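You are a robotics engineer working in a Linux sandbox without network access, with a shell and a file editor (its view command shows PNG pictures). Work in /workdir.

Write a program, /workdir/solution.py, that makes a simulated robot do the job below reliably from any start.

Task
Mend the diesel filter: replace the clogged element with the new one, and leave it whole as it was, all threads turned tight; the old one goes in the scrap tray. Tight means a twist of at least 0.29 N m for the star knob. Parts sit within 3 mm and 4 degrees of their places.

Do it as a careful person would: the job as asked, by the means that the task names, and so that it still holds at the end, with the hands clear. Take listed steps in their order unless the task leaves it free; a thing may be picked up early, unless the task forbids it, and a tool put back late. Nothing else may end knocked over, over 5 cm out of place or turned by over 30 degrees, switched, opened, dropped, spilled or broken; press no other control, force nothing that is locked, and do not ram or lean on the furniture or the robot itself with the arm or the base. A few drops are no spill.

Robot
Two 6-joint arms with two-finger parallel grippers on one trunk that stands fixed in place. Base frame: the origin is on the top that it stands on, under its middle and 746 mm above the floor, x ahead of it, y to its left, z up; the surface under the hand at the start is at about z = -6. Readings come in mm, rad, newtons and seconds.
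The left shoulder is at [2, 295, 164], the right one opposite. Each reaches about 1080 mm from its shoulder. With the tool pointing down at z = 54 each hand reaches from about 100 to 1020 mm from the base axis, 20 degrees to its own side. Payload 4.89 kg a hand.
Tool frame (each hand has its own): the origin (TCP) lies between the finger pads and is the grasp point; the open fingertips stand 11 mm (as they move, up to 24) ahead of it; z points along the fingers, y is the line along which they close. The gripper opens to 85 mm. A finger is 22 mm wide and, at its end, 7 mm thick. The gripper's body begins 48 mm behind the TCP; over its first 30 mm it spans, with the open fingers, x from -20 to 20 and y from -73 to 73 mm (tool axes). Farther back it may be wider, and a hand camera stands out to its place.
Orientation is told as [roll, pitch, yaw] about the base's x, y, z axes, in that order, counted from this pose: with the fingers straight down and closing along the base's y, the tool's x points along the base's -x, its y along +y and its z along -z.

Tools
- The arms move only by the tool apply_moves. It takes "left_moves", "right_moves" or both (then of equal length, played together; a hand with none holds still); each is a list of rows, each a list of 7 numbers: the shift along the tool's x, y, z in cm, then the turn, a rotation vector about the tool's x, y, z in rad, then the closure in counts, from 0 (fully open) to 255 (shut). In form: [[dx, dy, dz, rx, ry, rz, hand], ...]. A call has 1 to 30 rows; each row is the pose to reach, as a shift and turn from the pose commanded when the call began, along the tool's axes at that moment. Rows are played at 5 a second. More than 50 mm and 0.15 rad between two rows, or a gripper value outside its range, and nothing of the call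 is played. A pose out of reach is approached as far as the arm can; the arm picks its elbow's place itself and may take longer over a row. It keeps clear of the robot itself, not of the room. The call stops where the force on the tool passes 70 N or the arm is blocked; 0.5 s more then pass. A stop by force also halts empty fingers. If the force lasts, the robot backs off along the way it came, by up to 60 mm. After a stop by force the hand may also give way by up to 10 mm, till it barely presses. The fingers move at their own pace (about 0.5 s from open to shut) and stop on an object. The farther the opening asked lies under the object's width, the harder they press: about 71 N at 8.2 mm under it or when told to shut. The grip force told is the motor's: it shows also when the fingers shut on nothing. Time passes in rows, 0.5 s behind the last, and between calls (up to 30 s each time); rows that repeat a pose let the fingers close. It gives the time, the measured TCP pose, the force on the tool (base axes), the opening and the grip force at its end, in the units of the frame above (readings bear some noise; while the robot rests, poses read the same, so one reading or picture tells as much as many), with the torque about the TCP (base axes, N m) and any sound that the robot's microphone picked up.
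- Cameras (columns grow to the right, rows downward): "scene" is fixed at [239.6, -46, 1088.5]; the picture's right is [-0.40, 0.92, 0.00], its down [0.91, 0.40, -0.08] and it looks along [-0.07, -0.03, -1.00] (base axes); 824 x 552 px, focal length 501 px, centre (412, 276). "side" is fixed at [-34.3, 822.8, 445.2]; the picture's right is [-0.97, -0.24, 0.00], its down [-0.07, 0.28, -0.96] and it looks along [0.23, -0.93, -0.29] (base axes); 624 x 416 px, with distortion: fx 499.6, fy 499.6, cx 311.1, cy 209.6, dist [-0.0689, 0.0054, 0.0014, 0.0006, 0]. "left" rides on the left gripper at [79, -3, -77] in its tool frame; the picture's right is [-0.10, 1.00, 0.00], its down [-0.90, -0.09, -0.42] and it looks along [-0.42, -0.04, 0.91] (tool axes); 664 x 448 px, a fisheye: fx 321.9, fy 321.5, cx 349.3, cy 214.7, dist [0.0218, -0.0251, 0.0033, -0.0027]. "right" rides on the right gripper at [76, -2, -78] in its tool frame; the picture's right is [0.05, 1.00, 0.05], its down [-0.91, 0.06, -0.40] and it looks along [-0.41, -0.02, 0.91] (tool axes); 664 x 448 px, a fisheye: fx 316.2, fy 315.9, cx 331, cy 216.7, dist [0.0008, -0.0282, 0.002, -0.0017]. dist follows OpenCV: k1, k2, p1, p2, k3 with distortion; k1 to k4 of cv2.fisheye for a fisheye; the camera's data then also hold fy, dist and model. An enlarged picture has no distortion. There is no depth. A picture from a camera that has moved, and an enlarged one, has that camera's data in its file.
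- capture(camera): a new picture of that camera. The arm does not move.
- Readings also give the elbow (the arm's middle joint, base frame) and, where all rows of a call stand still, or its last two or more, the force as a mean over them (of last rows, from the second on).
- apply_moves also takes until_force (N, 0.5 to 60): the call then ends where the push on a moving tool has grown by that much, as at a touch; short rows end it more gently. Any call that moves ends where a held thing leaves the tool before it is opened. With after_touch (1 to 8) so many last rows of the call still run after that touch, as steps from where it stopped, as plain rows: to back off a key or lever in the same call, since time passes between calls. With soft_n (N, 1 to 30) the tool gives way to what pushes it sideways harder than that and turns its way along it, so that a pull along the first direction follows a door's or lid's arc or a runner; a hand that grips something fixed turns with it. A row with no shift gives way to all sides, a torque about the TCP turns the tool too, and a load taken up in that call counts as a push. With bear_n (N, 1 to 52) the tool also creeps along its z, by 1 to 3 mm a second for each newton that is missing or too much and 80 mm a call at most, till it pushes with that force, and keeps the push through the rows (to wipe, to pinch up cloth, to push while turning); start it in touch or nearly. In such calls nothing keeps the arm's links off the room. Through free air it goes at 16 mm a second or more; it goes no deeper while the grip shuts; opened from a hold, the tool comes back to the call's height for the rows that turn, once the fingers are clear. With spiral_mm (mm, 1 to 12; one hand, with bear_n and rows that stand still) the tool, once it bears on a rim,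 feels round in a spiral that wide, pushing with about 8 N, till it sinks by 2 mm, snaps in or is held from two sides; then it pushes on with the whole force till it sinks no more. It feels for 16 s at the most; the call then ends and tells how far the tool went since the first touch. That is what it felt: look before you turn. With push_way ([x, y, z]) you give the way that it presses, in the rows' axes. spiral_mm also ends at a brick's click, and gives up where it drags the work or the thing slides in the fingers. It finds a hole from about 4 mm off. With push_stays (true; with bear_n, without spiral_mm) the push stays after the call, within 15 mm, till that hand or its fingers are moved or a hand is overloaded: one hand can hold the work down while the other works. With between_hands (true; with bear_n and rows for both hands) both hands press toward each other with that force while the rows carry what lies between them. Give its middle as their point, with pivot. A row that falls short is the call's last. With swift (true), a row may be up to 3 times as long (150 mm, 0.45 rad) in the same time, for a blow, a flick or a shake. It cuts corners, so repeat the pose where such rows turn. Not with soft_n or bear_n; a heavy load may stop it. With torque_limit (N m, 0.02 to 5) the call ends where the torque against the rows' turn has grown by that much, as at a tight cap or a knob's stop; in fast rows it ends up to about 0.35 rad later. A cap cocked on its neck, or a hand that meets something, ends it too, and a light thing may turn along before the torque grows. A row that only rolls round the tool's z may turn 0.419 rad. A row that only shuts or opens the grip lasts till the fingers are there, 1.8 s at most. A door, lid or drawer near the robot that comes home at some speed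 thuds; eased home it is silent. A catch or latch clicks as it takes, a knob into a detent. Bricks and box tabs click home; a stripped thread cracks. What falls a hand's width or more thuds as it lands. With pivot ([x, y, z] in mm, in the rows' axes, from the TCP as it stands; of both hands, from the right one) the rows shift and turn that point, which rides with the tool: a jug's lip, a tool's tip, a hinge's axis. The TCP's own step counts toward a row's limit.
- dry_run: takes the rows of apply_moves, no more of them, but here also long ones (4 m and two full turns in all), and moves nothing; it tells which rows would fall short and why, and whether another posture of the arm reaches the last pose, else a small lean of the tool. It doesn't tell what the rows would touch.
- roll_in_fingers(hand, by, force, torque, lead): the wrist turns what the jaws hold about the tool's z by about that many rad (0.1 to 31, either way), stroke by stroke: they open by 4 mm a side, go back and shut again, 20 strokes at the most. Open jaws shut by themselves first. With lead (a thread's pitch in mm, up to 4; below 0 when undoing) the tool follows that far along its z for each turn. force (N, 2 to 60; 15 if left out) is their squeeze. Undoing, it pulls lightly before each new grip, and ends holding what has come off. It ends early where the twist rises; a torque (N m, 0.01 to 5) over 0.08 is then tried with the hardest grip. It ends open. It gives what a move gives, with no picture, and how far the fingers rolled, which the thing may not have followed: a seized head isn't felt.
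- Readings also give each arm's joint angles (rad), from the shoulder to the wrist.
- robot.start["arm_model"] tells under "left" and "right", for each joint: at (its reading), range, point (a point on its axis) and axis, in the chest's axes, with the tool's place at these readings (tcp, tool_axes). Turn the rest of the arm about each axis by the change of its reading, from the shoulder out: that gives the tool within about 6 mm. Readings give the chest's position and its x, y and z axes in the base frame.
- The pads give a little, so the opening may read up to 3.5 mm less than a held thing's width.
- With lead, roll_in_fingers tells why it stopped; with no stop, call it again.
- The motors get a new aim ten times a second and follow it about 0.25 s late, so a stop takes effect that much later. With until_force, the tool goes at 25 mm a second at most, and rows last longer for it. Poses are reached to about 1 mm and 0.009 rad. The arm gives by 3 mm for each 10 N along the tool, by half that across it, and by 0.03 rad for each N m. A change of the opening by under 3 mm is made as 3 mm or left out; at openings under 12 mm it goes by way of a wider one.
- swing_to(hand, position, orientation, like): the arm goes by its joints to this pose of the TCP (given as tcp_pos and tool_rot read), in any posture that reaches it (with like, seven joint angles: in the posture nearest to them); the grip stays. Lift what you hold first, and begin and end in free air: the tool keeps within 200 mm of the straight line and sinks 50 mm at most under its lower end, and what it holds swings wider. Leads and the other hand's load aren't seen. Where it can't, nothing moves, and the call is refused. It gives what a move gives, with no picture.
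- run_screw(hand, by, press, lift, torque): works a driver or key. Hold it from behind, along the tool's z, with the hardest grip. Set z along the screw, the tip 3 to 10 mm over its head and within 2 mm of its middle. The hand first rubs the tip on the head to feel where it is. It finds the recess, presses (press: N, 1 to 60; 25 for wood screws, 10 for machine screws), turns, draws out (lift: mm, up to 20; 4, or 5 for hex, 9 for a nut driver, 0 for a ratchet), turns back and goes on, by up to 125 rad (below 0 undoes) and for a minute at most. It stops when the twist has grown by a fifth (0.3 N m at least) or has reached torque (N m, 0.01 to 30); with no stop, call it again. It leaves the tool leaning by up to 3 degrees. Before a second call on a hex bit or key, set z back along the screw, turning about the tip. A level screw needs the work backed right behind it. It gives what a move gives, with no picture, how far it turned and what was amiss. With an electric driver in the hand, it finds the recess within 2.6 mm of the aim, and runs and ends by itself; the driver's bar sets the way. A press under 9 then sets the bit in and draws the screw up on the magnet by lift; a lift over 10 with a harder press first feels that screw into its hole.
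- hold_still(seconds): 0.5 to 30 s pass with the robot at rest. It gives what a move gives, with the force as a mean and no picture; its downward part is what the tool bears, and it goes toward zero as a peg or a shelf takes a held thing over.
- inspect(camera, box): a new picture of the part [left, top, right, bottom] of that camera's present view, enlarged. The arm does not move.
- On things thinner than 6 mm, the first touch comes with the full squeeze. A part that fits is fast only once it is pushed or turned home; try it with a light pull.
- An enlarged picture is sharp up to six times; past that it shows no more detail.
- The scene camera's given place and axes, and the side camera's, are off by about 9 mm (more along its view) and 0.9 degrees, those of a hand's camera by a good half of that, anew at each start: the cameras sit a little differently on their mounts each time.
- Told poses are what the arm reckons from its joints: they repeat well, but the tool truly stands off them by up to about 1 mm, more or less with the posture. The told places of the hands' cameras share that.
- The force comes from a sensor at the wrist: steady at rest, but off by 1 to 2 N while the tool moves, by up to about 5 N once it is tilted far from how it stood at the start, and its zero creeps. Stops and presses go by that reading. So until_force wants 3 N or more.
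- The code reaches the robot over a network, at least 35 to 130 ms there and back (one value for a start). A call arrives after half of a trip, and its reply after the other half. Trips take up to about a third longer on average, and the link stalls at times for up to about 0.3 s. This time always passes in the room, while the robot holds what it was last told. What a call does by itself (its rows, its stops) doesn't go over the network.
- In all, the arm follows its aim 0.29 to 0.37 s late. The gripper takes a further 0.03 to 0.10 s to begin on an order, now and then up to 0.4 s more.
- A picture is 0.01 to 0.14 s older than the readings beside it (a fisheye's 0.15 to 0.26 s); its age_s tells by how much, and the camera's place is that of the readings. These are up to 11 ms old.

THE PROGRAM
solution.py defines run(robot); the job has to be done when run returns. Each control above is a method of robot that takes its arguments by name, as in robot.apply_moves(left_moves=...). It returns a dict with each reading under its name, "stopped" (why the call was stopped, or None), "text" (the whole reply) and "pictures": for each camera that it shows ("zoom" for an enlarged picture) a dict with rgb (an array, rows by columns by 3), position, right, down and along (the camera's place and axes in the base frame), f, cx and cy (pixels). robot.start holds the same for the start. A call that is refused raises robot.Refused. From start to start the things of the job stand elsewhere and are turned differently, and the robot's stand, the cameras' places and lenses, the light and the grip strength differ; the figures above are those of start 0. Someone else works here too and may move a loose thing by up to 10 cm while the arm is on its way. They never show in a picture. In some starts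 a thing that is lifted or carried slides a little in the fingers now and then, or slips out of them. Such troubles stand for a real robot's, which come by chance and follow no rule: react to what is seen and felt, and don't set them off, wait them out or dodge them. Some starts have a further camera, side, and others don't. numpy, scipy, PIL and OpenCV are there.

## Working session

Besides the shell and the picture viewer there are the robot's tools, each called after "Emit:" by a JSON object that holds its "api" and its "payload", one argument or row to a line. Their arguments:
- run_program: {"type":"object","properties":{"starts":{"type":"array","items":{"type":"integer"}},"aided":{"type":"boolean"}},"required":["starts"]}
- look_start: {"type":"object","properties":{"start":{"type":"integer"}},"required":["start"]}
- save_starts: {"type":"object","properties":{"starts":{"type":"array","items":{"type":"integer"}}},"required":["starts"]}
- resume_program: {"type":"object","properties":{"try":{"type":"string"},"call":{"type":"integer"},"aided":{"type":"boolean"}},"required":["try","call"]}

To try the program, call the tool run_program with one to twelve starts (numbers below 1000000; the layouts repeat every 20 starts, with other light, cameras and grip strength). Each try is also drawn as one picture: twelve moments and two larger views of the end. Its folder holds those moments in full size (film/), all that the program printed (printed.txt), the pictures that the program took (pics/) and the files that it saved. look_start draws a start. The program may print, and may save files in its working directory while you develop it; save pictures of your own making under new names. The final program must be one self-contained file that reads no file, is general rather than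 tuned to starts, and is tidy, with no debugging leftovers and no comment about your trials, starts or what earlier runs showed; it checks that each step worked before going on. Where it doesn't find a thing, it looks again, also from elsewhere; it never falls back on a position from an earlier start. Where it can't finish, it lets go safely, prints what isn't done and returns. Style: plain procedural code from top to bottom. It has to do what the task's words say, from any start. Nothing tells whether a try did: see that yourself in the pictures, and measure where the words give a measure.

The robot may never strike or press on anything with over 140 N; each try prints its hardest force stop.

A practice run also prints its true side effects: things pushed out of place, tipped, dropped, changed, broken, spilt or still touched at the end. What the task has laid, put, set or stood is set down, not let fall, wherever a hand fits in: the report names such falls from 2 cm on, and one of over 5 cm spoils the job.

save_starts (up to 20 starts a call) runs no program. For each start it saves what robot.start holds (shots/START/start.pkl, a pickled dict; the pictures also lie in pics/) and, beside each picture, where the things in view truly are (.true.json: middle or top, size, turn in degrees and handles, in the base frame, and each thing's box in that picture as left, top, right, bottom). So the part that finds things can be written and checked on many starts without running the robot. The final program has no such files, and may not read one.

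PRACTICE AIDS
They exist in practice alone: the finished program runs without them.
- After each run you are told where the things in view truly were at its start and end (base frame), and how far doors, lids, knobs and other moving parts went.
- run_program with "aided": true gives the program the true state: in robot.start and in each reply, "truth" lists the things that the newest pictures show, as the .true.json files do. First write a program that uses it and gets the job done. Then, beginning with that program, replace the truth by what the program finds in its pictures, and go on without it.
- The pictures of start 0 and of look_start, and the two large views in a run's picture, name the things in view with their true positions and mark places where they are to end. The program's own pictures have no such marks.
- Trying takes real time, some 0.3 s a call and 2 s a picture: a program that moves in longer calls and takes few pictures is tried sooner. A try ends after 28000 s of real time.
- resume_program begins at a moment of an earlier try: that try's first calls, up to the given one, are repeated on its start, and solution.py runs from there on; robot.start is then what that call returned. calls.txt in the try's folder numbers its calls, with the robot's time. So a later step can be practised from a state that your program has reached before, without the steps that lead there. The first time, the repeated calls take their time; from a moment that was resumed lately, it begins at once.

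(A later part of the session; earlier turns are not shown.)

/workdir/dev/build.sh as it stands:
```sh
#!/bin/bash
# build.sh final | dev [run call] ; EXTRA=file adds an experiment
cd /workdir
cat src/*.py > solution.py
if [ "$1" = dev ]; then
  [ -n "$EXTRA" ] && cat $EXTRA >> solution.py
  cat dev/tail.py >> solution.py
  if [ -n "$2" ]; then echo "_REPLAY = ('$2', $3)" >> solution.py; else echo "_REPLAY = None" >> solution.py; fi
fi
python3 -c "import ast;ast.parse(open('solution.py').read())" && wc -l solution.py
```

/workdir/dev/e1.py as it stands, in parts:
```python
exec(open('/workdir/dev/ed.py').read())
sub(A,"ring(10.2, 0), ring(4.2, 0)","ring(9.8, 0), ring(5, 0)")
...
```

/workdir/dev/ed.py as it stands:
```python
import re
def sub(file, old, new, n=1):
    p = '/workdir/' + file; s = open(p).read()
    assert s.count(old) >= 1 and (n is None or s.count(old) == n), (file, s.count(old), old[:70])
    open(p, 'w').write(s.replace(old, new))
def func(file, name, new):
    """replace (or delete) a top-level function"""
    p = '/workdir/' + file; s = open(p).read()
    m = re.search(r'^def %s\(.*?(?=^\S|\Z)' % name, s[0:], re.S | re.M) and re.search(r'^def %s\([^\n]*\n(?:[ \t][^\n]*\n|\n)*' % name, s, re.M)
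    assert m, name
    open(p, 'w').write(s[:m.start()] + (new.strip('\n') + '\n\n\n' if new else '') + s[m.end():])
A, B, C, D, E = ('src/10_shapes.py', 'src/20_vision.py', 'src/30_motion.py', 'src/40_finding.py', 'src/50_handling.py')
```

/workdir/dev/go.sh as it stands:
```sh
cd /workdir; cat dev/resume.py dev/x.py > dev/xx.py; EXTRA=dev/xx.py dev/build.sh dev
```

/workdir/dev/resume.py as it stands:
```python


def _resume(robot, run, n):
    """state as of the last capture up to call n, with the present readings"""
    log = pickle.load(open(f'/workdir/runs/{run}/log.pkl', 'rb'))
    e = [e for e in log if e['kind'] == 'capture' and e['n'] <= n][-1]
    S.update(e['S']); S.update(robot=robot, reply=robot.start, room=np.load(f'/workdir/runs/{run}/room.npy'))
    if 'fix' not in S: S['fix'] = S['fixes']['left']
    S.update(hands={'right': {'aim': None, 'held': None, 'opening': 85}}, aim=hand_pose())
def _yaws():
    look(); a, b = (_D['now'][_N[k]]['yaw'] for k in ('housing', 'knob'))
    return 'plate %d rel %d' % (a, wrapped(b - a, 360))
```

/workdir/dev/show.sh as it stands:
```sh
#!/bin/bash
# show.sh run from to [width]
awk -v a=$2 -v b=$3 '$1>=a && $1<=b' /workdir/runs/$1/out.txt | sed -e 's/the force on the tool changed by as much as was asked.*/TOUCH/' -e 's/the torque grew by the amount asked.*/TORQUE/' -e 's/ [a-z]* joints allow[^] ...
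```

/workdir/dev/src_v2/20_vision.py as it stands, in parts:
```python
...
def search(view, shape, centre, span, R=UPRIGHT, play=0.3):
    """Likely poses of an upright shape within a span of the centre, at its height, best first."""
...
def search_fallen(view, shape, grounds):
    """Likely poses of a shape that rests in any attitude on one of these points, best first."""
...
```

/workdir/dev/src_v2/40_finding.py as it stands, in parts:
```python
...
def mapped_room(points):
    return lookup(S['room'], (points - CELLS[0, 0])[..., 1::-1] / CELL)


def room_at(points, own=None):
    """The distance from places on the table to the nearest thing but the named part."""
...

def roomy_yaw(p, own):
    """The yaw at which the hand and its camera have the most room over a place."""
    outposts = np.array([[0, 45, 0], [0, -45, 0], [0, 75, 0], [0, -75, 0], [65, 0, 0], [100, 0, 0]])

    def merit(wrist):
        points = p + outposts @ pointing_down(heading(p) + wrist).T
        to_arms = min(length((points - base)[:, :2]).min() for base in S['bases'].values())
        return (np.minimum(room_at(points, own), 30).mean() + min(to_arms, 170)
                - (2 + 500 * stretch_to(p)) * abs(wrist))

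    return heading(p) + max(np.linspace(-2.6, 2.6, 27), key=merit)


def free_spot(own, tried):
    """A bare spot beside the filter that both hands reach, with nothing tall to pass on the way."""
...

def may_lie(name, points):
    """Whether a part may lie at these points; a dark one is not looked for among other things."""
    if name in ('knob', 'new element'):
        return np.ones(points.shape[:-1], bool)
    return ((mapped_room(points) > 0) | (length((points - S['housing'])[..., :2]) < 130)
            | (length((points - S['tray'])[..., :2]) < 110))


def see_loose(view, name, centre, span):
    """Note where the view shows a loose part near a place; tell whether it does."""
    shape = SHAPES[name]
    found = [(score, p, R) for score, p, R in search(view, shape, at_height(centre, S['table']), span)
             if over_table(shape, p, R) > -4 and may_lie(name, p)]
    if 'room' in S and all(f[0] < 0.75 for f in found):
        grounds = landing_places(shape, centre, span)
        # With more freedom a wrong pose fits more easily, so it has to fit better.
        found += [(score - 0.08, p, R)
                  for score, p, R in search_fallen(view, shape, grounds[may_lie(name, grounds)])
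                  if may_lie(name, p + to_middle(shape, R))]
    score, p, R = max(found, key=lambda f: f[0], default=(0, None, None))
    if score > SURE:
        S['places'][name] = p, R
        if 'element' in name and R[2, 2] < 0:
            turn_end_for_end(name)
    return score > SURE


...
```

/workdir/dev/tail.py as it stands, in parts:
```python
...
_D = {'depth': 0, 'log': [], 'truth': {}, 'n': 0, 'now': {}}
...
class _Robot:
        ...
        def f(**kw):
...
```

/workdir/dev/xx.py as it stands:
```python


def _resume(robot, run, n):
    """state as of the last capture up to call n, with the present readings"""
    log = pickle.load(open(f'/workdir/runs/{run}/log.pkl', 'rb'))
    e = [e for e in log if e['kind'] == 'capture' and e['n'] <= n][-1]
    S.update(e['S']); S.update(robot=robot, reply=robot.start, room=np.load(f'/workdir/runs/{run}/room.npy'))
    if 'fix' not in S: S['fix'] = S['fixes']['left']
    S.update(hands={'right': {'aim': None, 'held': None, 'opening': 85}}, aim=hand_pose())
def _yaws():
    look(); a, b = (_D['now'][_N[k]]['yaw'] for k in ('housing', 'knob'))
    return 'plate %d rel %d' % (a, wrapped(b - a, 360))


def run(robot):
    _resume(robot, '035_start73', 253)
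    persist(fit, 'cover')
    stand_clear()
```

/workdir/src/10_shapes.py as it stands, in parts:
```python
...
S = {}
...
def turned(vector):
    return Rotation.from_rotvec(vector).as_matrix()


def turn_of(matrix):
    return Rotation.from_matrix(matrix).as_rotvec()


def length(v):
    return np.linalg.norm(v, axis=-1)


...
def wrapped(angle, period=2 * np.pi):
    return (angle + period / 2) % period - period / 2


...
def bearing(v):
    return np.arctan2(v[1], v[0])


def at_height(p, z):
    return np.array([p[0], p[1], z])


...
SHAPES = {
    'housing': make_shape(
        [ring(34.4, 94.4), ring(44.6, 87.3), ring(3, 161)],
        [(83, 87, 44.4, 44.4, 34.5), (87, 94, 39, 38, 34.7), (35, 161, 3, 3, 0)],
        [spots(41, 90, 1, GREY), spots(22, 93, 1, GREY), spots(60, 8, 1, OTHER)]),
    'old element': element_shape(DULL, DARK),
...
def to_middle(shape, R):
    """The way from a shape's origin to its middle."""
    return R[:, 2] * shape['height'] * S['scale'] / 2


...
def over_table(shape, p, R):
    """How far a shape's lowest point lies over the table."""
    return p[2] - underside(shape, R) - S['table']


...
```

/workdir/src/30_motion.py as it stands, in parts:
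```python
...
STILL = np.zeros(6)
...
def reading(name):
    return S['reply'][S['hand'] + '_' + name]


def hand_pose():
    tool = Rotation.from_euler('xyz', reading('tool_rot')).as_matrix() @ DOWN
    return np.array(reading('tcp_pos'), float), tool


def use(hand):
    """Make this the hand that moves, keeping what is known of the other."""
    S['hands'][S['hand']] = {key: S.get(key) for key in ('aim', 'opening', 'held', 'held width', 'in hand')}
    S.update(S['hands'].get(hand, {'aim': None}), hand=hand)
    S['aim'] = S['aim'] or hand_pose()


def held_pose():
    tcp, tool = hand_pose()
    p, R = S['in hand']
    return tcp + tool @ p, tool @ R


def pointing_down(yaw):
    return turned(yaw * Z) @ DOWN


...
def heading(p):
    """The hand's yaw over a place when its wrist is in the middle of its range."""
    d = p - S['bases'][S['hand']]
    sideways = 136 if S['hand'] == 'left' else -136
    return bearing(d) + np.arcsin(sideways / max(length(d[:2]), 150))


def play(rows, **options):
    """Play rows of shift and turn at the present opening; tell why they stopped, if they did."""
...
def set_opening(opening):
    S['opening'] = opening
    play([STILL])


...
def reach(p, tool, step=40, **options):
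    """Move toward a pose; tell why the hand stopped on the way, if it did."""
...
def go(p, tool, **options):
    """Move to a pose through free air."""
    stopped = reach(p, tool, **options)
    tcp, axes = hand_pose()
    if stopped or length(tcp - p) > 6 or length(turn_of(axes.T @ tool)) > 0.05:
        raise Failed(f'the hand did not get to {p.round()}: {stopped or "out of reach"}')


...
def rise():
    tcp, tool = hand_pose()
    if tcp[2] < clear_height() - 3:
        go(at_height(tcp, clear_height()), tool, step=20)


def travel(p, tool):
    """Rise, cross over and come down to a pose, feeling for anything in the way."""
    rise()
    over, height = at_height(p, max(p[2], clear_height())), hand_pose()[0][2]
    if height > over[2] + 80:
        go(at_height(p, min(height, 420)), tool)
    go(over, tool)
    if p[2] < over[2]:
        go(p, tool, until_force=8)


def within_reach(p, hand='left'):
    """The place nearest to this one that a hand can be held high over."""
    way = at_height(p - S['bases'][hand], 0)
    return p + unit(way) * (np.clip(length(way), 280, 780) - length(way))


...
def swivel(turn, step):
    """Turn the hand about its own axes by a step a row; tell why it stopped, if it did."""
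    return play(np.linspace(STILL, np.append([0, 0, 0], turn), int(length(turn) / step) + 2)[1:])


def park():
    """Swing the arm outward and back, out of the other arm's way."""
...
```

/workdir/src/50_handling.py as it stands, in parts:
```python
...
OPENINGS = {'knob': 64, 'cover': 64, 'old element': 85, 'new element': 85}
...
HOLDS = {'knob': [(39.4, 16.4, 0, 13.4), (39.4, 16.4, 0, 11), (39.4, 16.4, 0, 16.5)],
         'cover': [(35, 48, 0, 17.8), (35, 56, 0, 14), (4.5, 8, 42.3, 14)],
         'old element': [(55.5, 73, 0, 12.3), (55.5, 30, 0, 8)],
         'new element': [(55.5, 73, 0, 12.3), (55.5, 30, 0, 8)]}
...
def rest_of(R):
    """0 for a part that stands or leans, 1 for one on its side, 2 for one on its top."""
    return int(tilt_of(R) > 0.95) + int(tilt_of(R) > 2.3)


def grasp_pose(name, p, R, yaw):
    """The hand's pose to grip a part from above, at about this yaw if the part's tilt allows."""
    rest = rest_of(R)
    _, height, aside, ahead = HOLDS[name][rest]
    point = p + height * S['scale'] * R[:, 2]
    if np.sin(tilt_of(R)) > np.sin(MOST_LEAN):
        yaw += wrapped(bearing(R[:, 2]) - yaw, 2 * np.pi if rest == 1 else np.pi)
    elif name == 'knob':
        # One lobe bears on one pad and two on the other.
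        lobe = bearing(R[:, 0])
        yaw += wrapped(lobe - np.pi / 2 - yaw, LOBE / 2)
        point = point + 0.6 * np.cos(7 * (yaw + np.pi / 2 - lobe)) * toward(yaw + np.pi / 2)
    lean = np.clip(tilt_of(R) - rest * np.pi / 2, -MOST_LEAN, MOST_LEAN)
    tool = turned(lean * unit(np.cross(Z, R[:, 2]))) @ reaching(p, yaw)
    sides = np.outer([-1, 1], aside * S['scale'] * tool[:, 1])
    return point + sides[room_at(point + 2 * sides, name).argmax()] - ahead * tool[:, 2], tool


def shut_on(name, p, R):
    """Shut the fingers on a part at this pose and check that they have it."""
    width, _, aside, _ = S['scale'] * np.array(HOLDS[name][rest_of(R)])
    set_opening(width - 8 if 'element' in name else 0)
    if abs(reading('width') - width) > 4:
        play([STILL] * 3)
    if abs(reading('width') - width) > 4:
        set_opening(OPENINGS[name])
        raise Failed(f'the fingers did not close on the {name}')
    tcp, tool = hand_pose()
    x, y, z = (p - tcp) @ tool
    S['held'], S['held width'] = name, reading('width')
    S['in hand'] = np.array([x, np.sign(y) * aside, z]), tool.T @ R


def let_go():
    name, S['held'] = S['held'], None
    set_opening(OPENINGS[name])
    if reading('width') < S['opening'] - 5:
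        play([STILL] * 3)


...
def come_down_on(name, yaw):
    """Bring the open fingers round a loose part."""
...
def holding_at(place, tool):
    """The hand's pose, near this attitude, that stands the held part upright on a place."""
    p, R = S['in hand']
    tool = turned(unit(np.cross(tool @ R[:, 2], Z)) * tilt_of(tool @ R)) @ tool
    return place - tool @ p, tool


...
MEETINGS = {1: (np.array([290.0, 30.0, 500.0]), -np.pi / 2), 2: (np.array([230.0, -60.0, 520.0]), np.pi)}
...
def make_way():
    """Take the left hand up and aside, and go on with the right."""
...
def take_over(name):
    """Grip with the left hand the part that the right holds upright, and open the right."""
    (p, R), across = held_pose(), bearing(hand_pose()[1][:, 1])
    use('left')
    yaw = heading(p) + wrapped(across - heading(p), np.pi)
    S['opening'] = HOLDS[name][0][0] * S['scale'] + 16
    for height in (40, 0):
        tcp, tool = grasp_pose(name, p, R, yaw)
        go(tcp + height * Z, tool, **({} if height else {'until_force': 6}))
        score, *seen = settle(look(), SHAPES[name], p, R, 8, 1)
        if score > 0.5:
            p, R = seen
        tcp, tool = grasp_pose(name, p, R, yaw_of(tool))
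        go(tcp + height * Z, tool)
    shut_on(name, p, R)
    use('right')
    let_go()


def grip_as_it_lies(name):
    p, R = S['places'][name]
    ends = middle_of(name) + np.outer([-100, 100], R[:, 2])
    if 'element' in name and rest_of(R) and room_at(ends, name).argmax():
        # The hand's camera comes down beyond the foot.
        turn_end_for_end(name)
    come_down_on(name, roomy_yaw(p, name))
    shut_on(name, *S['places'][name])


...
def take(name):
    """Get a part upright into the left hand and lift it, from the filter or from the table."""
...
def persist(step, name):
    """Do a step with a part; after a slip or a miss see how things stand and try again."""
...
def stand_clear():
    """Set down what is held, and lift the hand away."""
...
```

```bash
cd /workdir && dev/show.sh 037_start73 0 60 150 | grep -v "> "
```

```text
 1 531 . 3 [271.5,-121.5,222.9] [-0.002,0.004,1.637] F [0.2,0.8,-0.4] Tz -0.01 w 64.5 0.0 
 2 532 = search [0.51,0.28,0.28,0.28,0.26,0.26,0.25,0.23]
 2 532 = search_fallen [0.55,0.55,0.48,0.47,0.46,0.33]
 2 532 = see_loose cover False [409.0,-379.0,21.0] 0
 3 532 . 17 [309.8,170.3,370.3] [0.002,0.0,-0.391] F [-0.5,0.5,-0.2] Tz -0.01 w 64.5 0.0 
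 4 544 = search [0.57,0.39,0.25,0.25,0.21,0.19,0.18,0.17]
 4 544 = search_fallen [0.69,0.66,0.62,0.52,0.45,0.3]
 4 544 = see_loose cover True [214.38 -57.37 50.27] [-0.06 -0.68 -0.73] err [-196.21 302.12 8.15] 0
 5 544 . 10 [239.7,-119.8,370.8] [0.003,-0.002,-1.005] F [0.1,1.0,-0.9] Tz 0.0 w 64.5 0.1 
 6 552 . 5 [240.0,-118.7,223.2] [0.006,-0.002,-1.009] F [0.3,0.6,-0.1] Tz 0.01 w 64.5 0.2 
 7 554 = search [0.51,0.5,0.36,0.23,0.23,0.23,0.18,0.18]
 7 554 = search_fallen [0.71,0.68,0.62,0.59,0.59,0.57]
 7 554 = see_loose cover True [224.46 -33.43 82.96] [ 0.04 0.03 -1. ] err [-183.31 346.52 33.21] 0
 8 554 . 9 [225.6,-32.5,213.4] [0.002,-0.004,-1.935] F [-0.1,0.3,0.5] Tz -0.01 w 64.5 0.1 
 9 564 . 3 {'uf': 8} [225.9,-32.6,138.8] [0.002,-0.003,-1.934] F [0.7,1.3,-1.1] Tz 0.0 w 64.5 0.0 
 10 568 = search [0.32,0.31,0.27,0.27,0.26,0.19,0.17,0.16]
 10 568 = search_fallen [0.51,0.5,0.48,0.42,0.42,0.38]
 10 568 = see_loose cover False [409.0,-379.0,21.0] 0
 11 568 . 5 [226.0,-32.3,212.6] [0.002,-0.003,-1.934] F [-0.4,1.3,-0.9] Tz -0.01 w 64.5 0.0 
 12 576 . 2 [225.6,-32.4,223.0] [0.002,-0.003,-1.934] F [-0.2,0.2,-1.4] Tz -0.03 w 64.5 0.1 
 13 577 = search [0.45,0.43,0.39,0.28,0.26,0.19,0.19,0.17]
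 13 577 = search_fallen [0.59,0.58,0.58,0.56,0.56,0.53]
 13 577 = see_loose cover False [409.0,-379.0,21.0] 0
 14 577 . 13 [309.9,170.0,369.9] [0.002,0.002,-0.387] F [0.6,0.7,-0.3] Tz 0.0 w 64.5 0.0 
 15 588 = search [0.56,0.43,0.27,0.26,0.23,0.21,0.16,0.14]
 15 588 = search_fallen [0.7,0.67,0.63,0.54,0.49,0.41]
 15 588 = see_loose cover True [220.57 -58. 50.41] [-0.07 -0.68 -0.73] err [-190.48 301.54 8.27] 0
 16 588 . 10 [245.3,-120.0,369.8] [0.004,-0.002,-0.996] F [-0.7,0.9,-0.6] Tz 0.0 w 64.5 0.0 
 17 599 . 5 [245.2,-119.1,222.3] [0.002,-0.002,-0.996] F [-0.3,0.4,-0.4] Tz 0.01 w 64.5 0.1 
 18 600 = search [0.51,0.44,0.34,0.29,0.28,0.22,0.22,0.2]
 18 600 = search_fallen [0.67,0.67,0.66,0.66,0.64,0.61]
 18 600 = see_loose cover False [409.0,-379.0,21.0] 0
 19 600 . 6 [300.5,-49.8,370.1] [-0.002,0.0,-0.839] F [0.5,0.4,-1.7] Tz -0.03 w 64.5 0.1 
 20 610 = search [0.85]
 20 610 = see_loose cover True [ 406.83 -379.51 -6.92] [0. 0. 1.] err [-2.17 -0.51 0.88] 0
 21 610 . 9 [388.6,-305.0,369.2] [0.002,-0.005,-0.969] F [0.6,0.8,-0.5] Tz 0.0 w 64.5 0.1 left hand out of reach,approached as far as the arm can: row
 21 613 !! find_loose Failed('the hand did not get to [ 398. -337. 370.]: out of reach')
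 22 613 . 1 [388.7,-304.8,369.2] [0.002,-0.003,-0.969] F [0.4,0.6,-0.4] Tz 0.0 w 64.5 0.1 
 23 614 . 8 [248.2,-76.8,368.4] [-0.002,-0.004,-0.951] F [0.3,0.3,-0.4] Tz 0.0 w 64.5 0.1 
 24 616 . 5 [248.4,-76.7,222.5] [-0.002,-0.002,-0.951] F [-0.1,0.6,-0.2] Tz 0.01 w 64.5 0.0 
 25 618 = search [0.42,0.41,0.38]
 25 618 = search [0.42,0.4,0.4,0.38,0.38,0.3,0.18,0.08]
 25 618 = see_filter ['new element'] False [219.94 -36.38 -6.91] err [-0.06 -0.38 1.09]
 26 618 . 8 [268.5,-43.8,222.1] [-0.002,0.002,-0.146] F [-0.2,1.2,-0.4] Tz -0.01 w 64.5 0.0 
 27 621 = search [0.41,0.39,0.36]
 27 621 = search [0.4,0.39,0.37,0.37,0.35,0.34,0.34,0.21]
 27 621 = see_filter ['new element'] False [219.94 -36.38 -6.91] err [-0.06 -0.38 1.09]
 28 621 . 8 [370.9,-295.2,222.0] [-0.002,-0.002,-0.984] F [0.0,1.5,-0.4] Tz 0.0 w 64.5 0.1 
 29 624 = search [0.87]
 29 624 = see_loose cover True [ 408.48 -379.73 -6.89] [0. 0. 1.] err [-0.52 -0.73 0.91] 0
 30 624 . 5 [371.3,-294.5,379.9] [-0.002,-0.003,-0.983] F [0.3,0.7,-0.8] Tz -0.02 w 64.5 0.0 
 31 626 . 24 [552.6,393.8,521.0] [-0.003,0.0,0.277] F [0.0,0.4,-0.2] Tz -0.01 w 64.5 0.1 
 32 631 . 10 [339.0,599.7,600.9] [0.002,-0.003,0.995] F [1.0,0.6,-0.5] Tz 0.0 w 64.5 0.1 
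 33 634 . 24 [384.6,-640.3,400.8] [-0.004,0.005,-0.962] F [-1.1,-0.4,-1.2] Tz -0.01 w 64.5 0.1 
 34 640 . 9 [407.6,-379.2,400.8] [-0.002,-0.002,-0.283] F [-0.6,-1.1,-0.7] Tz 0.0 w 64.5 0.0 
 35 642 . 6 [408.6,-379.5,212.7] [0.002,0.0,-0.283] F [-0.6,-0.5,-0.2] Tz 0.01 w 64.5 0.1 
 36 644 . 5 {'uf': 8} [408.5,-379.6,90.7] [0.002,0.0,-0.283] F [-0.8,-0.5,-0.2] Tz 0.02 w 64.5 0.1 
 37 650 . 2 {'uf': 6} [408.7,-379.6,60.5] [0.002,0.0,-0.283] F [-0.8,-0.3,0.0] Tz 0.01 w 64.5 0.0 
 38 652 . 1 [408.8,-379.5,60.7] [0.002,-0.002,-0.283] F [0.1,0.0,0.1] Tz 0.02 w 36.8 79.2 
 38 654 = free_spot [ 310. -225. -6.91]
 39 654 . 11 [408.8,-379.1,256.5] [0.002,-0.002,-0.283] F [-0.5,0.3,-0.9] Tz -0.01 w 36.8 79.2 
 40 657 . 6 [309.6,-224.9,256.0] [0.004,-0.005,0.22] F [0.2,0.1,-1.3] Tz 0.0 w 36.8 78.6 
 41 659 . 6 {'uf': 8} [309.3,-224.9,75.8] [0.004,-0.005,0.22] F [-0.8,-0.5,-1.3] Tz 0.01 w 36.8 79.2 
 42 667 . 12 {'uf': 5} [310.4,-224.9,60.7] [0.002,-0.004,0.22] F [-0.7,-0.5,0.2] Tz 0.02 w 36.8 79.3 row 10 (right hand): TOUCH
 43 670 . 1 [310.3,-224.9,60.7] [0.002,-0.004,0.22] F [-0.4,0.0,-0.1] Tz 0.02 w 64.5 0.0 
 44 671 . 9 [310.0,-225.0,213.7] [0.002,-0.004,0.22] F [-0.5,-0.1,-0.8] Tz 0.0 w 64.5 0.1 
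 45 674 . 6 [310.3,-224.9,399.7] [0.002,-0.004,0.22] F [-0.6,-0.1,-0.5] Tz 0.0 w 64.5 0.0 
 46 676 . 24 [231.6,-808.3,401.4] [0.0,0.002,-1.496] F [-0.6,-0.8,-0.2] Tz 0.01 w 64.5 0.0 
 47 681 . 17 [-314.9,-749.0,401.3] [0.003,-0.005,-2.693] F [-0.9,-0.8,-0.8] Tz 0.02 w 64.5 0.1 
 48 685 . 24 [519.8,61.0,473.6] [0.0,0.003,-0.117] F [0.9,0.9,-0.2] Tz -0.01 w 64.5 0.1 
 49 691 . 11 [310.5,-225.2,420.0] [0.004,0.002,-0.6] F [1.5,1.3,0.2] Tz 0.0 w 64.5 0.2 
 50 694 . 6 [310.5,-224.6,222.1] [-0.002,0.002,-0.601] F [0.8,1.2,-1.1] Tz 0.01 w 64.5 0.0 
 51 696 = search [0.89]
 51 696 = see_loose cover True [ 310.16 -225.25 -6.99] [0. 0. 1.] err [ 0.16 -0.25 0.81] 0
 52 696 . 2 [309.8,-225.1,212.5] [-0.002,0.002,-0.601] F [-0.3,0.5,-0.3] Tz 0.01 w 64.5 0.0 
 53 697 . 4 {'uf': 8} [309.8,-225.6,106.5] [-0.002,0.002,-0.601] F [0.4,0.9,0.0] Tz 0.01 w 64.5 0.0 
 54 702 = search [0.88]
 54 702 = see_loose cover True [ 310.27 -224.77 -6.49] [0. 0. 1.] err [0.27 0.23 1.3 ] 0
 55 702 . 2 [310.0,-224.7,91.3] [-0.002,0.002,-0.601] F [0.3,0.6,0.1] Tz 0.0 w 64.5 0.0 
 56 704 . 2 {'uf': 6} [309.7,-224.6,61.0] [-0.002,0.002,-0.601] F [0.8,0.8,-0.2] Tz 0.01 w 64.5 0.0 
 57 706 = search [0.85]
 57 706 = see_loose cover True [ 310.6 -224.9 -7.07] [0. 0. 1.] err [0.6 0.1 0.73] 0
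 58 706 . 1 [309.7,-224.5,61.1] [-0.002,0.002,-0.601] F [0.9,0.8,-0.6] Tz 0.01 w 36.5 79.4 
 59 708 . 11 [309.2,-224.4,256.7] [-0.002,0.002,-0.601] F [0.2,1.0,-1.4] Tz -0.01 w 36.5 79.3 
 60 711 . 5 [249.1,-77.6,266.8] [0.0,0.003,-0.951] F [0.3,0.7,-1.3] Tz -0.01 w 36.5 79.2 
```

```bash
cd /workdir && cat > /tmp/e.py <<'EOF'
exec(open('/workdir/dev/ed.py').read())
sub(C, "        go(at_height(p, min(height, 420)), tool)\n", "        go(at_height(within_reach(p, S['hand']), min(height, 420)), tool)\n")
func(D, 'may_lie', '''
def may_lie(name, points):
    """Whether a part may lie at these points; a dark one is not looked for among other things."""
    if name in ('knob', 'new element'):
        return np.ones(points.shape[:-1], bool)
    return ((mapped_room(points) > 0) | (length((points - S['housing'])[..., :2]) < 130)
            | (length((points - S['tray'])[..., :2]) < 110))


def possible(name, p, R):
    """Whether a loose part can have this pose: not sunk into the table or the housing."""
    shape = SHAPES[name]
    middle, girth = p + to_middle(shape, R), min(shape['radius'], shape['height'] / 2)
    x, y, z = (middle - S['housing']) / S['scale']
    in_housing = np.hypot(x, y) < 30 + girth and z < 88 + girth
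    return may_lie(name, middle) and over_table(shape, p, R) > -4 and not in_housing
''')
sub(D, """    found = [(score, p, R) for score, p, R in search(view, shape, at_height(centre, S['table']), span)
             if over_table(shape, p, R) > -4 and may_lie(name, p)]
""", """    found = [f for f in search(view, shape, at_height(centre, S['table']), span) if possible(name, *f[1:])]
""")
sub(D, """        # With more freedom a wrong pose fits more easily, so it has to fit better.
        found += [(score - 0.08, p, R)
                  for score, p, R in search_fallen(view, shape, grounds[may_lie(name, grounds)])
                  if may_lie(name, p + to_middle(shape, R))]
""", """        fallen = search_fallen(view, shape, grounds[may_lie(name, grounds)])
        # With more freedom a wrong pose fits more easily, so it has to fit better.
        found += [(score - 0.08, p, R) for score, p, R in fallen if possible(name, p, R)]
""")
EOF
python3 /tmp/e.py; grep -n "> persist" runs/035_start78/out.txt
cat >> dev/resume.py <<'EOF'
def _lay(name, rest, spot=None, wrist=0.0):
    """lay a part on its side or top by a reversed hand-over"""
    take(name)
    meeting, pitch = MEETINGS[rest]
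    make_way(); S['opening'] = OPENINGS[name]
    down = pointing_down(heading(meeting)); halfway = down @ turned(pitch / 2 * Y); travel(meeting, down)
    for tool in (halfway, down @ turned(pitch * Y)): swivel(turn_of(S['aim'][1].T @ tool), 0.12)
    tcp, tool = hand_pose(); width, height, aside, ahead = HOLDS[name][rest]
    p = tcp + ahead * tool[:, 2] + S['scale'] * (aside * tool[:, 1] - height * Z); across = bearing(tool[:, 1])
    use('left'); t = pointing_down(heading(p) + wrapped(across - heading(p), np.pi))
    go(*holding_at(p + 90 * Z, t)); go(*holding_at(p, t), until_force=6); p, R = held_pose()
    use('right'); set_opening(width * S['scale'] - 8 if 'element' in name else 0); tcp, tool = hand_pose()
    S.update({'held': name, 'held width': reading('width'), 'in hand': ((p - tcp) @ tool, tool.T @ R)})
    use('left'); let_go(); make_way()
    for tool in (halfway, down): swivel(turn_of(S['aim'][1].T @ tool), 0.12)
    spot = free_spot(name, []) if spot is None else spot
    tool = pointing_down(heading(spot) + wrist); travel(at_height(spot, S['table'] + 90), tool)
    reach(at_height(spot, S['table'] + 22), tool, step=4, until_force=4)
    S['places'][name] = held_pose(); let_go(); rise(); park(); use('left')
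    print('laid at call', _D['n'])
EOF
cat > dev/x.py <<'EOF'


def run(robot):
    _resume(robot, '035_start78', 130)
    persist(fit, 'new element')
    _lay('cover', 2)
    persist(fit, 'cover')
    stand_clear()
EOF
dev/go.sh
```

```text
41: 25    42  > persist knob
150:101   191  > persist cover
176:117   224  > persist old element
205:135   262  > persist new element
241:156   299  > persist cover
277:177   331  > persist knob
1652 solution.py
```

```bash
cd /workdir && sed -i "s/'035_start78', 130/'035_start78', 135/" dev/x.py && dev/go.sh
```

```text
1652 solution.py
```

Emit:
{"api": "resume_program", "payload": {
  "try": "035_start78",
  "call": 135,
  "aided": true
}}

```text
start 78: the program ran to its end; ended at 346 s after 39 calls; force stops 0; side effects: df cover is still touched; picture: runs/038_start78/film.png
truly, at the start (base frame, mm): diesel filter housing middle [353.0, 24.0, 73.0], turned -110.0 degrees; element middle [273.0, -273.0, 36.0], turned 141.0 degrees; filter cover middle [353.0, 24.0, 106.0], turned -110.0 degrees; star knob middle [354.0, 25.0, 146.0], turned 39.0 degrees; scrap top [299.0, 245.0, -1.0], turned -86.0 degrees; terminal spray can middle [807.0, 534.0, 104.0], turned 129.0 degrees; diesel element carton middle [448.0, 451.0, 44.0], turned -113.0 degrees; leaflet middle [621.0, -15.0, 118.0], turned -82.0 degrees; fuse chart middle [920.0, 19.0, 132.0], turned 97.0 degrees
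truly, at the end (base frame, mm): diesel filter housing middle [351.0, 21.0, 73.0], turned -110.0 degrees; element middle [351.0, 21.0, 69.0], turned -172.0 degrees; filter cover middle [305.0, 39.0, 631.0], turned -103.0 degrees; star knob middle [416.0, -191.0, 7.0], turned -31.0 degrees; clogged element middle [298.0, 245.0, 40.0], turned -82.0 degrees; scrap top [299.0, 245.0, -1.0], turned -86.0 degrees
CRASH Failed('the hand did not get to [203. -33. 681.]: out of reach') [('run', 1645), ('run', 1563), ('_lay', 1548), ('go', 614)]
calls 39 cpu 3
```

```bash
cd /workdir && dev/show.sh 038_start78 33 40 330; sed -i "s/p + 90 \* Z, t/p + 35 * Z, t/" dev/resume.py && dev/go.sh
```

```text
 33 317 . 24 [436.5,489.6,552.9] [0.001,0.002,0.562] F [0.1,0.2,-1.0] Tz 0.01 w 33.6 74.5 
 34 323 . 6 [339.9,600.6,599.2] [0.002,0.005,0.992] F [-0.1,0.2,-1.1] Tz -0.01 w 33.6 75.2 
 35 324 . 24 [427.8,-675.6,461.7] [0.002,-0.003,-0.919] F [0.2,-0.2,0.6] Tz 0.01 w 64.3 0.1 
 36 330 . 21 [230.1,-60.4,520.2] [-0.003,0.0,0.78] F [1.0,-0.5,0.4] Tz 0.01 w 64.3 0.1 
 37 335 . 14 [231.1,-60.1,520.4] [2.1,1.569,2.878] F [-3.3,-3.0,-1.7] Tz 0.09 w 64.3 0.0 
 38 338 . 14 [231.3,-61.1,520.2] [-3.142,-0.002,-2.361] F [-3.2,-3.3,-5.5] Tz 0.01 w 64.3 0.0 
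 39 342 . 24 [305.3,39.0,668.7] [0.002,-0.003,-0.531] F [0.4,-0.2,-0.9] Tz 0.02 w 33.6 74.7 left hand out of reach,approached as far as the arm can: row 20 (row 20: joint 3 at its end (1 is at the shoulder); short by 13.0 mm and 0.017 rad)
1652 solution.py
```

Emit:
{"api": "resume_program", "payload": {
  "try": "035_start78",
  "call": 135,
  "aided": true
}}

```text
start 78: the program ran to its end; ended at 518 s after 102 calls; force stops 0; side effects: none; picture: runs/039_start78/film.png
truly, at the start (base frame, mm): diesel filter housing middle [353.0, 24.0, 73.0], turned -110.0 degrees; element middle [273.0, -273.0, 36.0], turned 141.0 degrees; filter cover middle [353.0, 24.0, 106.0], turned -110.0 degrees; star knob middle [354.0, 25.0, 146.0], turned 39.0 degrees; scrap top [299.0, 245.0, -1.0], turned -86.0 degrees; terminal spray can middle [807.0, 534.0, 104.0], turned 129.0 degrees; diesel element carton middle [448.0, 451.0, 44.0], turned -113.0 degrees; leaflet middle [621.0, -15.0, 118.0], turned -82.0 degrees; fuse chart middle [920.0, 19.0, 132.0], turned 97.0 degrees
truly, at the end (base frame, mm): diesel filter housing middle [351.0, 21.0, 73.0], turned -110.0 degrees; filter cover middle [351.0, 21.0, 106.0], turned -104.0 degrees; star knob middle [416.0, -191.0, 7.0], turned -31.0 degrees; clogged element middle [298.0, 245.0, 40.0], turned -82.0 degrees; scrap top [299.0, 245.0, -1.0], turned -86.0 degrees; leaflet middle [621.0, -15.0, 118.0], turned -82.0 degrees; scrap tray middle [299.0, 245.0, 12.0], turned -86.0 degrees
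laid at call 55
calls 102 cpu 13
```

```bash
cd /workdir && dev/show.sh 039_start78 56 97 130 | grep -v "> "
```

```text
 56 393 . 24 [357.4,-7.0,449.5] [0.011,0.001,-0.686] F [0.2,0.3,0.1] Tz -0.01 w 64.3 0.0 
 57 398 . 6 [213.6,-119.3,419.7] [0.0,-0.002,-1.049] F [-0.4,0.2,0.2] Tz -0.01 w 64.3 0.0 
 58 400 . 7 [213.9,-119.0,213.4] [0.0,-0.002,-1.047] F [-0.2,-0.2,0.0] Tz 0.01 w 64.3 0.0 
 59 402 = search [0.5,0.5,0.47,0.45,0.45,0.43,0.3,0.25]
 59 402 = search_fallen [0.94]
 59 402 = see_loose cover True [ 214.87 -119.25 50.43] [-0.01 0.02 -1. ] err [-0.35 1.3 1.49] 180
 60 402 . 2 [214.9,-119.0,203.7] [0.0,-0.002,-1.047] F [0.0,0.0,0.2] Tz 0.03 w 64.3 0.1 
 61 406 . 4 {'uf': 8} [215.0,-118.6,108.0] [0.0,-0.002,-1.047] F [-0.1,-0.1,0.2] Tz 0.01 w 64.3 0.0 
 62 410 = search [0.39,0.38,0.34,0.34,0.34,0.33,0.32,0.29]
 62 410 = search_fallen [0.79,0.77,0.54]
 62 410 = see_loose cover True [ 214.26 -118.69 50.45] [-0. 0. -1.] err [-0.81 1.39 1.51] 180
 63 410 . 8 [214.4,-118.2,379.8] [0.0,-0.002,-1.047] F [-0.2,0.0,-0.8] Tz 0.01 w 64.3 0.0 
 64 418 . 24 [423.4,507.9,561.2] [0.0,-0.002,0.63] F [0.2,-0.5,0.1] Tz 0.01 w 64.3 0.1 
 65 423 . 5 [340.8,600.0,599.9] [0.0,0.004,0.993] F [-0.3,-0.2,-0.3] Tz -0.02 w 64.3 0.1 
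 66 425 . 24 [395.3,-648.7,400.2] [0.002,0.003,-0.885] F [1.1,0.5,0.1] Tz 0.0 w 64.3 0.2 
 67 430 . 18 [240.4,-150.7,401.0] [0.005,0.005,0.684] F [1.5,0.1,0.1] Tz 0.0 w 64.3 0.1 
 68 434 . 6 [240.4,-150.0,202.6] [0.004,0.003,0.684] F [1.5,0.1,1.2] Tz 0.03 w 64.3 0.2 
 69 436 . 4 {'uf': 8} [240.0,-150.6,86.8] [0.002,0.0,0.684] F [0.7,0.0,0.1] Tz 0.0 w 64.3 0.1 
 70 442 . 2 {'uf': 6} [240.1,-150.6,57.2] [0.002,0.0,0.684] F [1.3,0.3,0.5] Tz 0.02 w 64.3 0.0 
 71 444 . 1 [240.1,-150.6,57.2] [0.002,0.002,0.684] F [1.3,-0.4,0.7] Tz 0.01 w 5.5 73.4 
 72 445 . 10 [240.3,-151.2,220.5] [0.002,0.0,0.684] F [1.3,-0.3,-0.8] Tz 0.0 w 5.5 73.5 
 73 448 . 9 [229.9,-60.3,520.2] [0.003,0.004,0.78] F [1.0,0.2,-1.5] Tz 0.0 w 5.5 73.7 
 74 450 . 14 [230.3,-60.5,520.2] [0.951,1.566,1.731] F [-3.5,-3.1,-2.8] Tz 0.1 w 5.5 73.9 
 75 454 . 14 [230.4,-60.9,519.8] [3.14,-0.007,-2.359] F [-2.6,-2.4,-6.7] Tz 0.01 w 5.5 73.8 
 76 457 . 24 [200.9,-32.4,630.6] [-0.003,0.003,-0.788] F [0.4,0.2,-0.5] Tz -0.02 w 50.4 0.2 
 78 463 . 2 [202.9,-31.6,632.1] [-0.004,0.004,-0.787] F [0.3,0.1,0.0] Tz -0.01 w 50.4 0.0 
 79 464 . 3 {'uf': 6} [203.0,-31.4,591.9] [-0.004,0.004,-0.787] F [-0.1,-0.1,0.2] Tz -0.01 w 50.4 0.0 
 81 466 . 2 [203.1,-31.3,591.8] [-0.009,-0.004,-0.787] F [0.1,0.3,-0.1] Tz 0.0 w 50.4 0.1 
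 82 468 . 1 [203.0,-31.3,592.0] [-0.009,-0.004,-0.787] F [0.4,0.0,0.1] Tz 0.0 w 34.4 75.4 
 83 469 . 1 [230.4,-60.8,519.6] [3.14,-0.005,-2.36] F [-2.6,-2.5,-5.8] Tz 0.02 w 64.3 0.0 
 84 470 . 3 [202.7,-31.3,641.7] [-0.009,-0.003,-0.789] F [0.2,0.0,-1.4] Tz -0.03 w 34.4 75.3 
 85 472 . 24 [341.1,599.5,600.4] [-0.005,-0.004,0.988] F [0.5,-0.4,-1.0] Tz 0.0 w 34.4 74.8 
 86 477 . 14 [230.5,-60.4,519.6] [-0.143,1.564,0.637] F [-2.8,-3.1,-1.5] Tz 0.03 w 64.3 0.1 
 87 481 . 14 [230.0,-60.5,520.0] [0.004,0.0,0.777] F [0.3,0.1,-0.2] Tz 0.01 w 64.3 0.1 
 88 484 . 4 [230.0,-60.8,400.4] [0.004,0.0,0.777] F [1.3,-0.7,0.3] Tz 0.01 w 64.3 0.0 
 89 486 . 24 [409.5,-704.6,400.1] [0.0,-0.002,-0.996] F [1.7,0.6,-0.6] Tz 0.01 w 64.3 0.0 
 90 491 . 23 [-315.0,-750.0,399.9] [0.002,0.002,-2.693] F [0.5,0.0,0.0] Tz 0.0 w 64.3 0.1 
 91 496 . 23 [389.6,-9.8,420.0] [0.0,0.0,-0.668] F [0.2,0.5,-0.3] Tz -0.01 w 34.4 75.7 
 92 502 . 6 [389.8,-9.6,253.7] [0.002,0.0,-0.658] F [0.3,0.7,-0.9] Tz 0.0 w 34.4 74.9 
 93 504 = search [0.97]
 93 504 = see_filter ['new element'] True [350.55 21.21 -4.54] err [-0.45 0.21 0.46]
 93 504 = see_held cover True [ 0.31 -0.1 64.48] lean [-0.21 -0.23] err [ 0.71 0.23 -0.21] 1
 94 504 . 3 [349.9,21.4,233.4] [-0.005,-0.005,-0.658] F [0.6,0.0,-0.8] Tz 0.0 w 34.4 75.5 
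 95 506 = see_held cover True [ 0.31 -0.04 64.58] lean [-0.21 -0.23] err [ 0.31 -0.11 0.18] 0
 96 506 . 2 [350.5,21.3,222.0] [-0.005,-0.005,-0.658] F [0.2,0.3,-0.4] Tz 0.01 w 34.4 75.3 
 97 508 . 3 {'uf': 6} [350.4,21.4,158.6] [-0.005,-0.005,-0.658] F [-0.1,0.2,-0.4] Tz -0.01 w 34.4 75.1 
```

```bash
cd /workdir && cat > dev/x.py <<'EOF'


def run(robot):
    _resume(robot, '035_start78', 135)
    for p in ((257., -90, 630), (257., -90, 660), (203., -32, 630), (203., -32, 680), (300., 0, 400)):
        p = np.array(p); reach(p, pointing_down(-0.79)); print(p, hand_pose()[0])
    for name in ('new element', 'cover', 'knob'):
        _lay(name, 1)
        persist(fit, name)
    stand_clear()
EOF
dev/go.sh
```

```text
1654 solution.py
```

Emit:
{"api": "resume_program", "payload": {
  "try": "035_start78",
  "call": 135,
  "aided": true
}}

```text
start 78: the program ran to its end; ended at 523 s after 105 calls; force stops 0; side effects: df cover is still touched; picture: runs/040_start78/film.png
truly, at the start (base frame, mm): diesel filter housing middle [353.0, 24.0, 73.0], turned -110.0 degrees; element middle [273.0, -273.0, 36.0], turned 141.0 degrees; filter cover middle [353.0, 24.0, 106.0], turned -110.0 degrees; star knob middle [354.0, 25.0, 146.0], turned 39.0 degrees; scrap top [299.0, 245.0, -1.0], turned -86.0 degrees; terminal spray can middle [807.0, 534.0, 104.0], turned 129.0 degrees; diesel element carton middle [448.0, 451.0, 44.0], turned -113.0 degrees; leaflet middle [621.0, -15.0, 118.0], turned -82.0 degrees; fuse chart middle [920.0, 19.0, 132.0], turned 97.0 degrees
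truly, at the end (base frame, mm): diesel filter housing middle [351.0, 21.0, 73.0], turned -110.0 degrees; filter cover middle [311.0, 50.0, 513.0], turned -114.0 degrees; star knob middle [416.0, -191.0, 7.0], turned -31.0 degrees; clogged element middle [298.0, 245.0, 40.0], turned -82.0 degrees; scrap top [299.0, 245.0, -1.0], turned -86.0 degrees
[257. -90. 630.] [259.1 -82.8 622.3]
[257. -90. 660.] [258.9 -82.5 623.5]
[203. -32. 630.] [203.2 -32.2 628.8]
[203. -32. 680.] [203.4 -30.7 661. ]
[300.   0. 400.] [300.3  -0.1 399.3]
laid at call 41
CRASH Failed('the hand did not get to [300.  39. 548.]: out of reach') [('run', 1647), ('run', 1565), ('_lay', 1548), ('go', 614)]
calls 105 cpu 5
```

```bash
cd /workdir && dev/show.sh 040_start78 42 78 130 | grep -v "> " | grep -v " 24 \["; dev/show.sh 040_start78 102 106 330
```

```text
 42 365 . 18 [177.2,94.0,420.3] [0.002,0.0,-1.019] F [0.4,0.6,-0.2] Tz 0.0 w 85.2 0.1 
 43 369 . 7 [176.6,94.0,214.2] [0.002,0.0,-1.018] F [-0.2,0.2,0.3] Tz 0.01 w 85.2 0.0 
 44 371 = search [0.11,0.08,0.06,0.0]
 44 371 = search_fallen [0.82]
 44 371 = see_loose new element True [193.64 132.51 21.34] [-0.45 -0.89 0. ] err [ 0.35 -0.3 -0.52] 90
 45 371 . 2 [176.4,96.3,204.4] [0.0,0.0,-1.018] F [-0.2,0.3,0.5] Tz 0.01 w 85.2 0.0 
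 46 373 . 4 {'uf': 8} [176.0,96.2,103.2] [0.002,0.0,-1.018] F [0.1,-0.3,0.0] Tz 0.01 w 85.2 0.0 
 47 378 = search [0.14,0.12,0.1,0.04]
 47 378 = search_fallen [0.88]
 47 378 = see_loose new element True [156.98 61.28 22.04] [0.46 0.89 0. ] err [0.28 0.08 0.05] 90
 48 378 . 8 [175.6,96.5,379.5] [0.002,-0.002,-1.018] F [0.0,0.1,-0.5] Tz 0.0 w 85.2 0.0 
 49 381 . 18 [340.3,600.3,599.6] [-0.003,0.002,0.989] F [0.0,0.0,0.1] Tz 0.0 w 85.2 0.0 
 52 397 . 4 [169.6,86.8,400.6] [0.002,0.0,1.103] F [1.8,0.7,0.5] Tz 0.0 w 84.8 0.1 
 53 398 . 6 [170.7,86.9,203.4] [0.002,0.0,1.102] F [1.1,-0.4,0.1] Tz 0.0 w 84.8 0.1 
 54 400 . 5 {'uf': 8} [170.7,87.3,60.4] [0.002,0.0,1.102] F [1.4,0.4,0.5] Tz 0.0 w 84.8 0.1 
 55 407 . 2 {'uf': 6} [169.9,86.8,29.8] [0.002,0.0,1.102] F [1.2,-0.8,0.7] Tz 0.01 w 84.8 0.1 
 56 409 . 1 [169.9,86.8,30.0] [0.003,0.0,1.092] F [0.4,-0.4,-0.3] Tz 0.01 w 52.0 44.6 
 57 410 . 10 [169.8,86.4,209.1] [0.003,0.0,1.092] F [0.6,0.6,-1.6] Tz 0.0 w 52.0 43.8 
 58 413 . 10 [289.8,30.3,500.5] [0.0,0.001,0.826] F [1.1,-0.3,-0.4] Tz 0.0 w 52.0 44.7 
 59 416 . 7 [289.4,30.1,500.6] [-0.005,-0.789,0.827] F [2.7,1.3,-1.9] Tz 0.07 w 52.0 44.8 
 60 418 . 7 [289.4,30.3,500.6] [0.991,-1.566,-0.167] F [2.3,-0.7,-4.2] Tz 0.23 w 52.0 44.6 
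 61 420 . 20 [294.5,36.7,595.1] [-0.005,-0.007,-0.752] F [0.3,-0.1,-0.2] Tz 0.0 w 70.3 0.0 
 63 425 . 2 [294.6,37.7,593.9] [-0.006,-0.007,-0.75] F [-0.1,-0.1,0.2] Tz 0.02 w 70.3 0.0 
 64 426 . 2 {'uf': 6} [295.0,37.5,554.4] [0.0,0.002,-0.742] F [-0.5,0.1,0.4] Tz 0.01 w 70.3 0.1 
 66 428 . 2 [295.0,37.4,554.4] [0.0,0.002,-0.742] F [-0.2,-0.7,0.3] Tz 0.01 w 70.3 0.0 
 67 429 . 1 [295.1,37.5,554.8] [0.0,0.002,-0.751] F [-0.1,-0.5,1.1] Tz 0.0 w 52.0 44.3 
 68 431 . 1 [289.5,30.3,500.7] [0.747,-1.564,0.079] F [1.9,-0.1,-3.1] Tz 0.15 w 84.8 0.1 
 69 432 . 3 [294.9,37.5,603.9] [0.0,0.002,-0.751] F [0.2,-0.3,-1.0] Tz -0.02 w 52.0 45.0 
 70 433 . 20 [340.2,600.4,599.2] [-0.002,-0.002,0.995] F [0.3,-0.5,-0.9] Tz 0.0 w 52.0 44.0 
 71 438 . 7 [289.4,30.1,500.0] [0.0,-0.784,0.829] F [2.4,-0.1,-1.8] Tz 0.15 w 84.8 0.1 
 72 440 . 7 [289.5,30.7,500.5] [-0.002,-0.003,0.829] F [1.3,0.3,-0.1] Tz 0.02 w 84.8 0.0 
 73 442 . 4 [289.7,30.7,400.1] [0.0,-0.002,0.829] F [1.7,0.1,-0.1] Tz 0.0 w 84.8 0.1 
 75 449 . 23 [-315.5,-749.7,399.4] [0.0,0.002,-2.697] F [1.2,-1.2,0.2] Tz 0.0 w 84.8 0.1 
 76 454 . 23 [389.5,-10.0,419.4] [0.002,0.002,-0.66] F [0.3,0.3,-0.8] Tz 0.0 w 52.0 44.4 
 77 460 . 5 [389.9,-9.5,273.3] [0.004,0.002,-0.66] F [0.2,-0.4,-0.8] Tz 0.0 w 52.0 44.8 
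 78 461 = search [0.98]
 78 461 = see_filter [] True [350.36 21.4 -4.54] err [-0.64 0.4 0.46]
 78 461 = see_held new element True [-0.55 -0.59 83.39] lean [0.24 0.13] err [ 0.79 -0.54 0.09] 0
102 508 . 23 [290.3,30.1,501.5] [0.002,-0.004,0.823] F [1.6,-1.0,0.3] Tz 0.01 w 64.0 0.0 
103 514 . 7 [290.9,30.1,501.3] [0.005,-0.785,0.822] F [1.7,0.8,-1.3] Tz 0.03 w 64.0 0.0 
104 516 . 7 [289.9,29.0,501.5] [-0.825,-1.567,1.651] F [2.0,0.1,-3.7] Tz 0.15 w 64.0 0.0 
105 518 . 20 [308.9,48.6,551.2] [0.063,0.003,-0.717] F [27.7,36.4,8.9] Tz 0.73 w 33.6 76.0 
```

```bash
cd /workdir && cat > /tmp/e.py <<'EOF'
exec(open('/workdir/dev/ed.py').read())
sub(E, """    sides = np.outer([-1, 1], aside * S['scale'] * tool[:, 1])
    return point + sides[room_at(point + 2 * sides, name).argmax()] - ahead * tool[:, 2], tool
""", """    return point - tool @ [0, aside * S['scale'], ahead], tool
""")
sub(E, """    x, y, z = (p - tcp) @ tool
""", "")
sub(E, "np.array([x, np.sign(y) * aside, z]), tool.T @ R", "(p - tcp) @ tool * [1, 0, 1] + aside * Y, tool.T @ R")
sub(D, "def roomy_yaw(p, own):", "def roomy_yaw(p, own, aside=0):")
sub(D, "have the most room over a place.", "have the most room over, or aside of, a place.")
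sub(D, "points = p + outposts @ pointing_down", "points = p + (outposts - aside * Y) @ pointing_down")
sub(E, "    come_down_on(name, roomy_yaw(p, name))\n", "    come_down_on(name, roomy_yaw(p, name, HOLDS[name][rest_of(R)][2]))\n")
sub(E, """    use('right')
    let_go()
""", """    use('right')
    let_go()
    play(np.linspace(STILL, [0, 0, -60, 0, 0, 0], 4))
""")
sub(E, "holds upright, and open the right.", "holds upright, and draw the right back.")
sub('dev/resume.py', "go(*holding_at(p + 35 * Z, t));", "go(*holding_at(p + 45 * tool[:, 2], t));")
EOF
python3 /tmp/e.py; cat > dev/x.py <<'EOF'


def run(robot):
    _resume(robot, '035_start78', 156)
    for name, rest in (('cover', 1), ('knob', 2), ('knob', 1)):
        _lay(name, rest)
        if rest == 1: persist(fit, name)
    stand_clear()
EOF
dev/go.sh
```

```text
1651 solution.py
```

Emit:
{"api": "resume_program", "payload": {
  "try": "035_start78",
  "call": 156,
  "aided": true
}}

```text
start 78: the program ran to its end; ended at 908 s after 228 calls; force stops 0; side effects: none; picture: runs/041_start78/film.png
truly, at the start (base frame, mm): diesel filter housing middle [353.0, 24.0, 73.0], turned -110.0 degrees; element middle [273.0, -273.0, 36.0], turned 141.0 degrees; filter cover middle [353.0, 24.0, 106.0], turned -110.0 degrees; star knob middle [354.0, 25.0, 146.0], turned 39.0 degrees; scrap top [299.0, 245.0, -1.0], turned -86.0 degrees; terminal spray can middle [807.0, 534.0, 104.0], turned 129.0 degrees; diesel element carton middle [448.0, 451.0, 44.0], turned -113.0 degrees; leaflet middle [621.0, -15.0, 118.0], turned -82.0 degrees; fuse chart middle [920.0, 19.0, 132.0], turned 97.0 degrees
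truly, at the end (base frame, mm): diesel filter housing middle [352.0, 19.0, 73.0], turned -110.0 degrees; filter cover middle [352.0, 19.0, 106.0], turned -160.0 degrees; star knob middle [351.0, 19.0, 150.0], turned -138.0 degrees; clogged element middle [298.0, 245.0, 40.0], turned -82.0 degrees; scrap top [299.0, 245.0, -1.0], turned -86.0 degrees; leaflet middle [621.0, -15.0, 118.0], turned -82.0 degrees; scrap tray middle [299.0, 245.0, 12.0], turned -86.0 degrees
laid at call 34
laid at call 118
laid at call 177
calls 228 cpu 21
```

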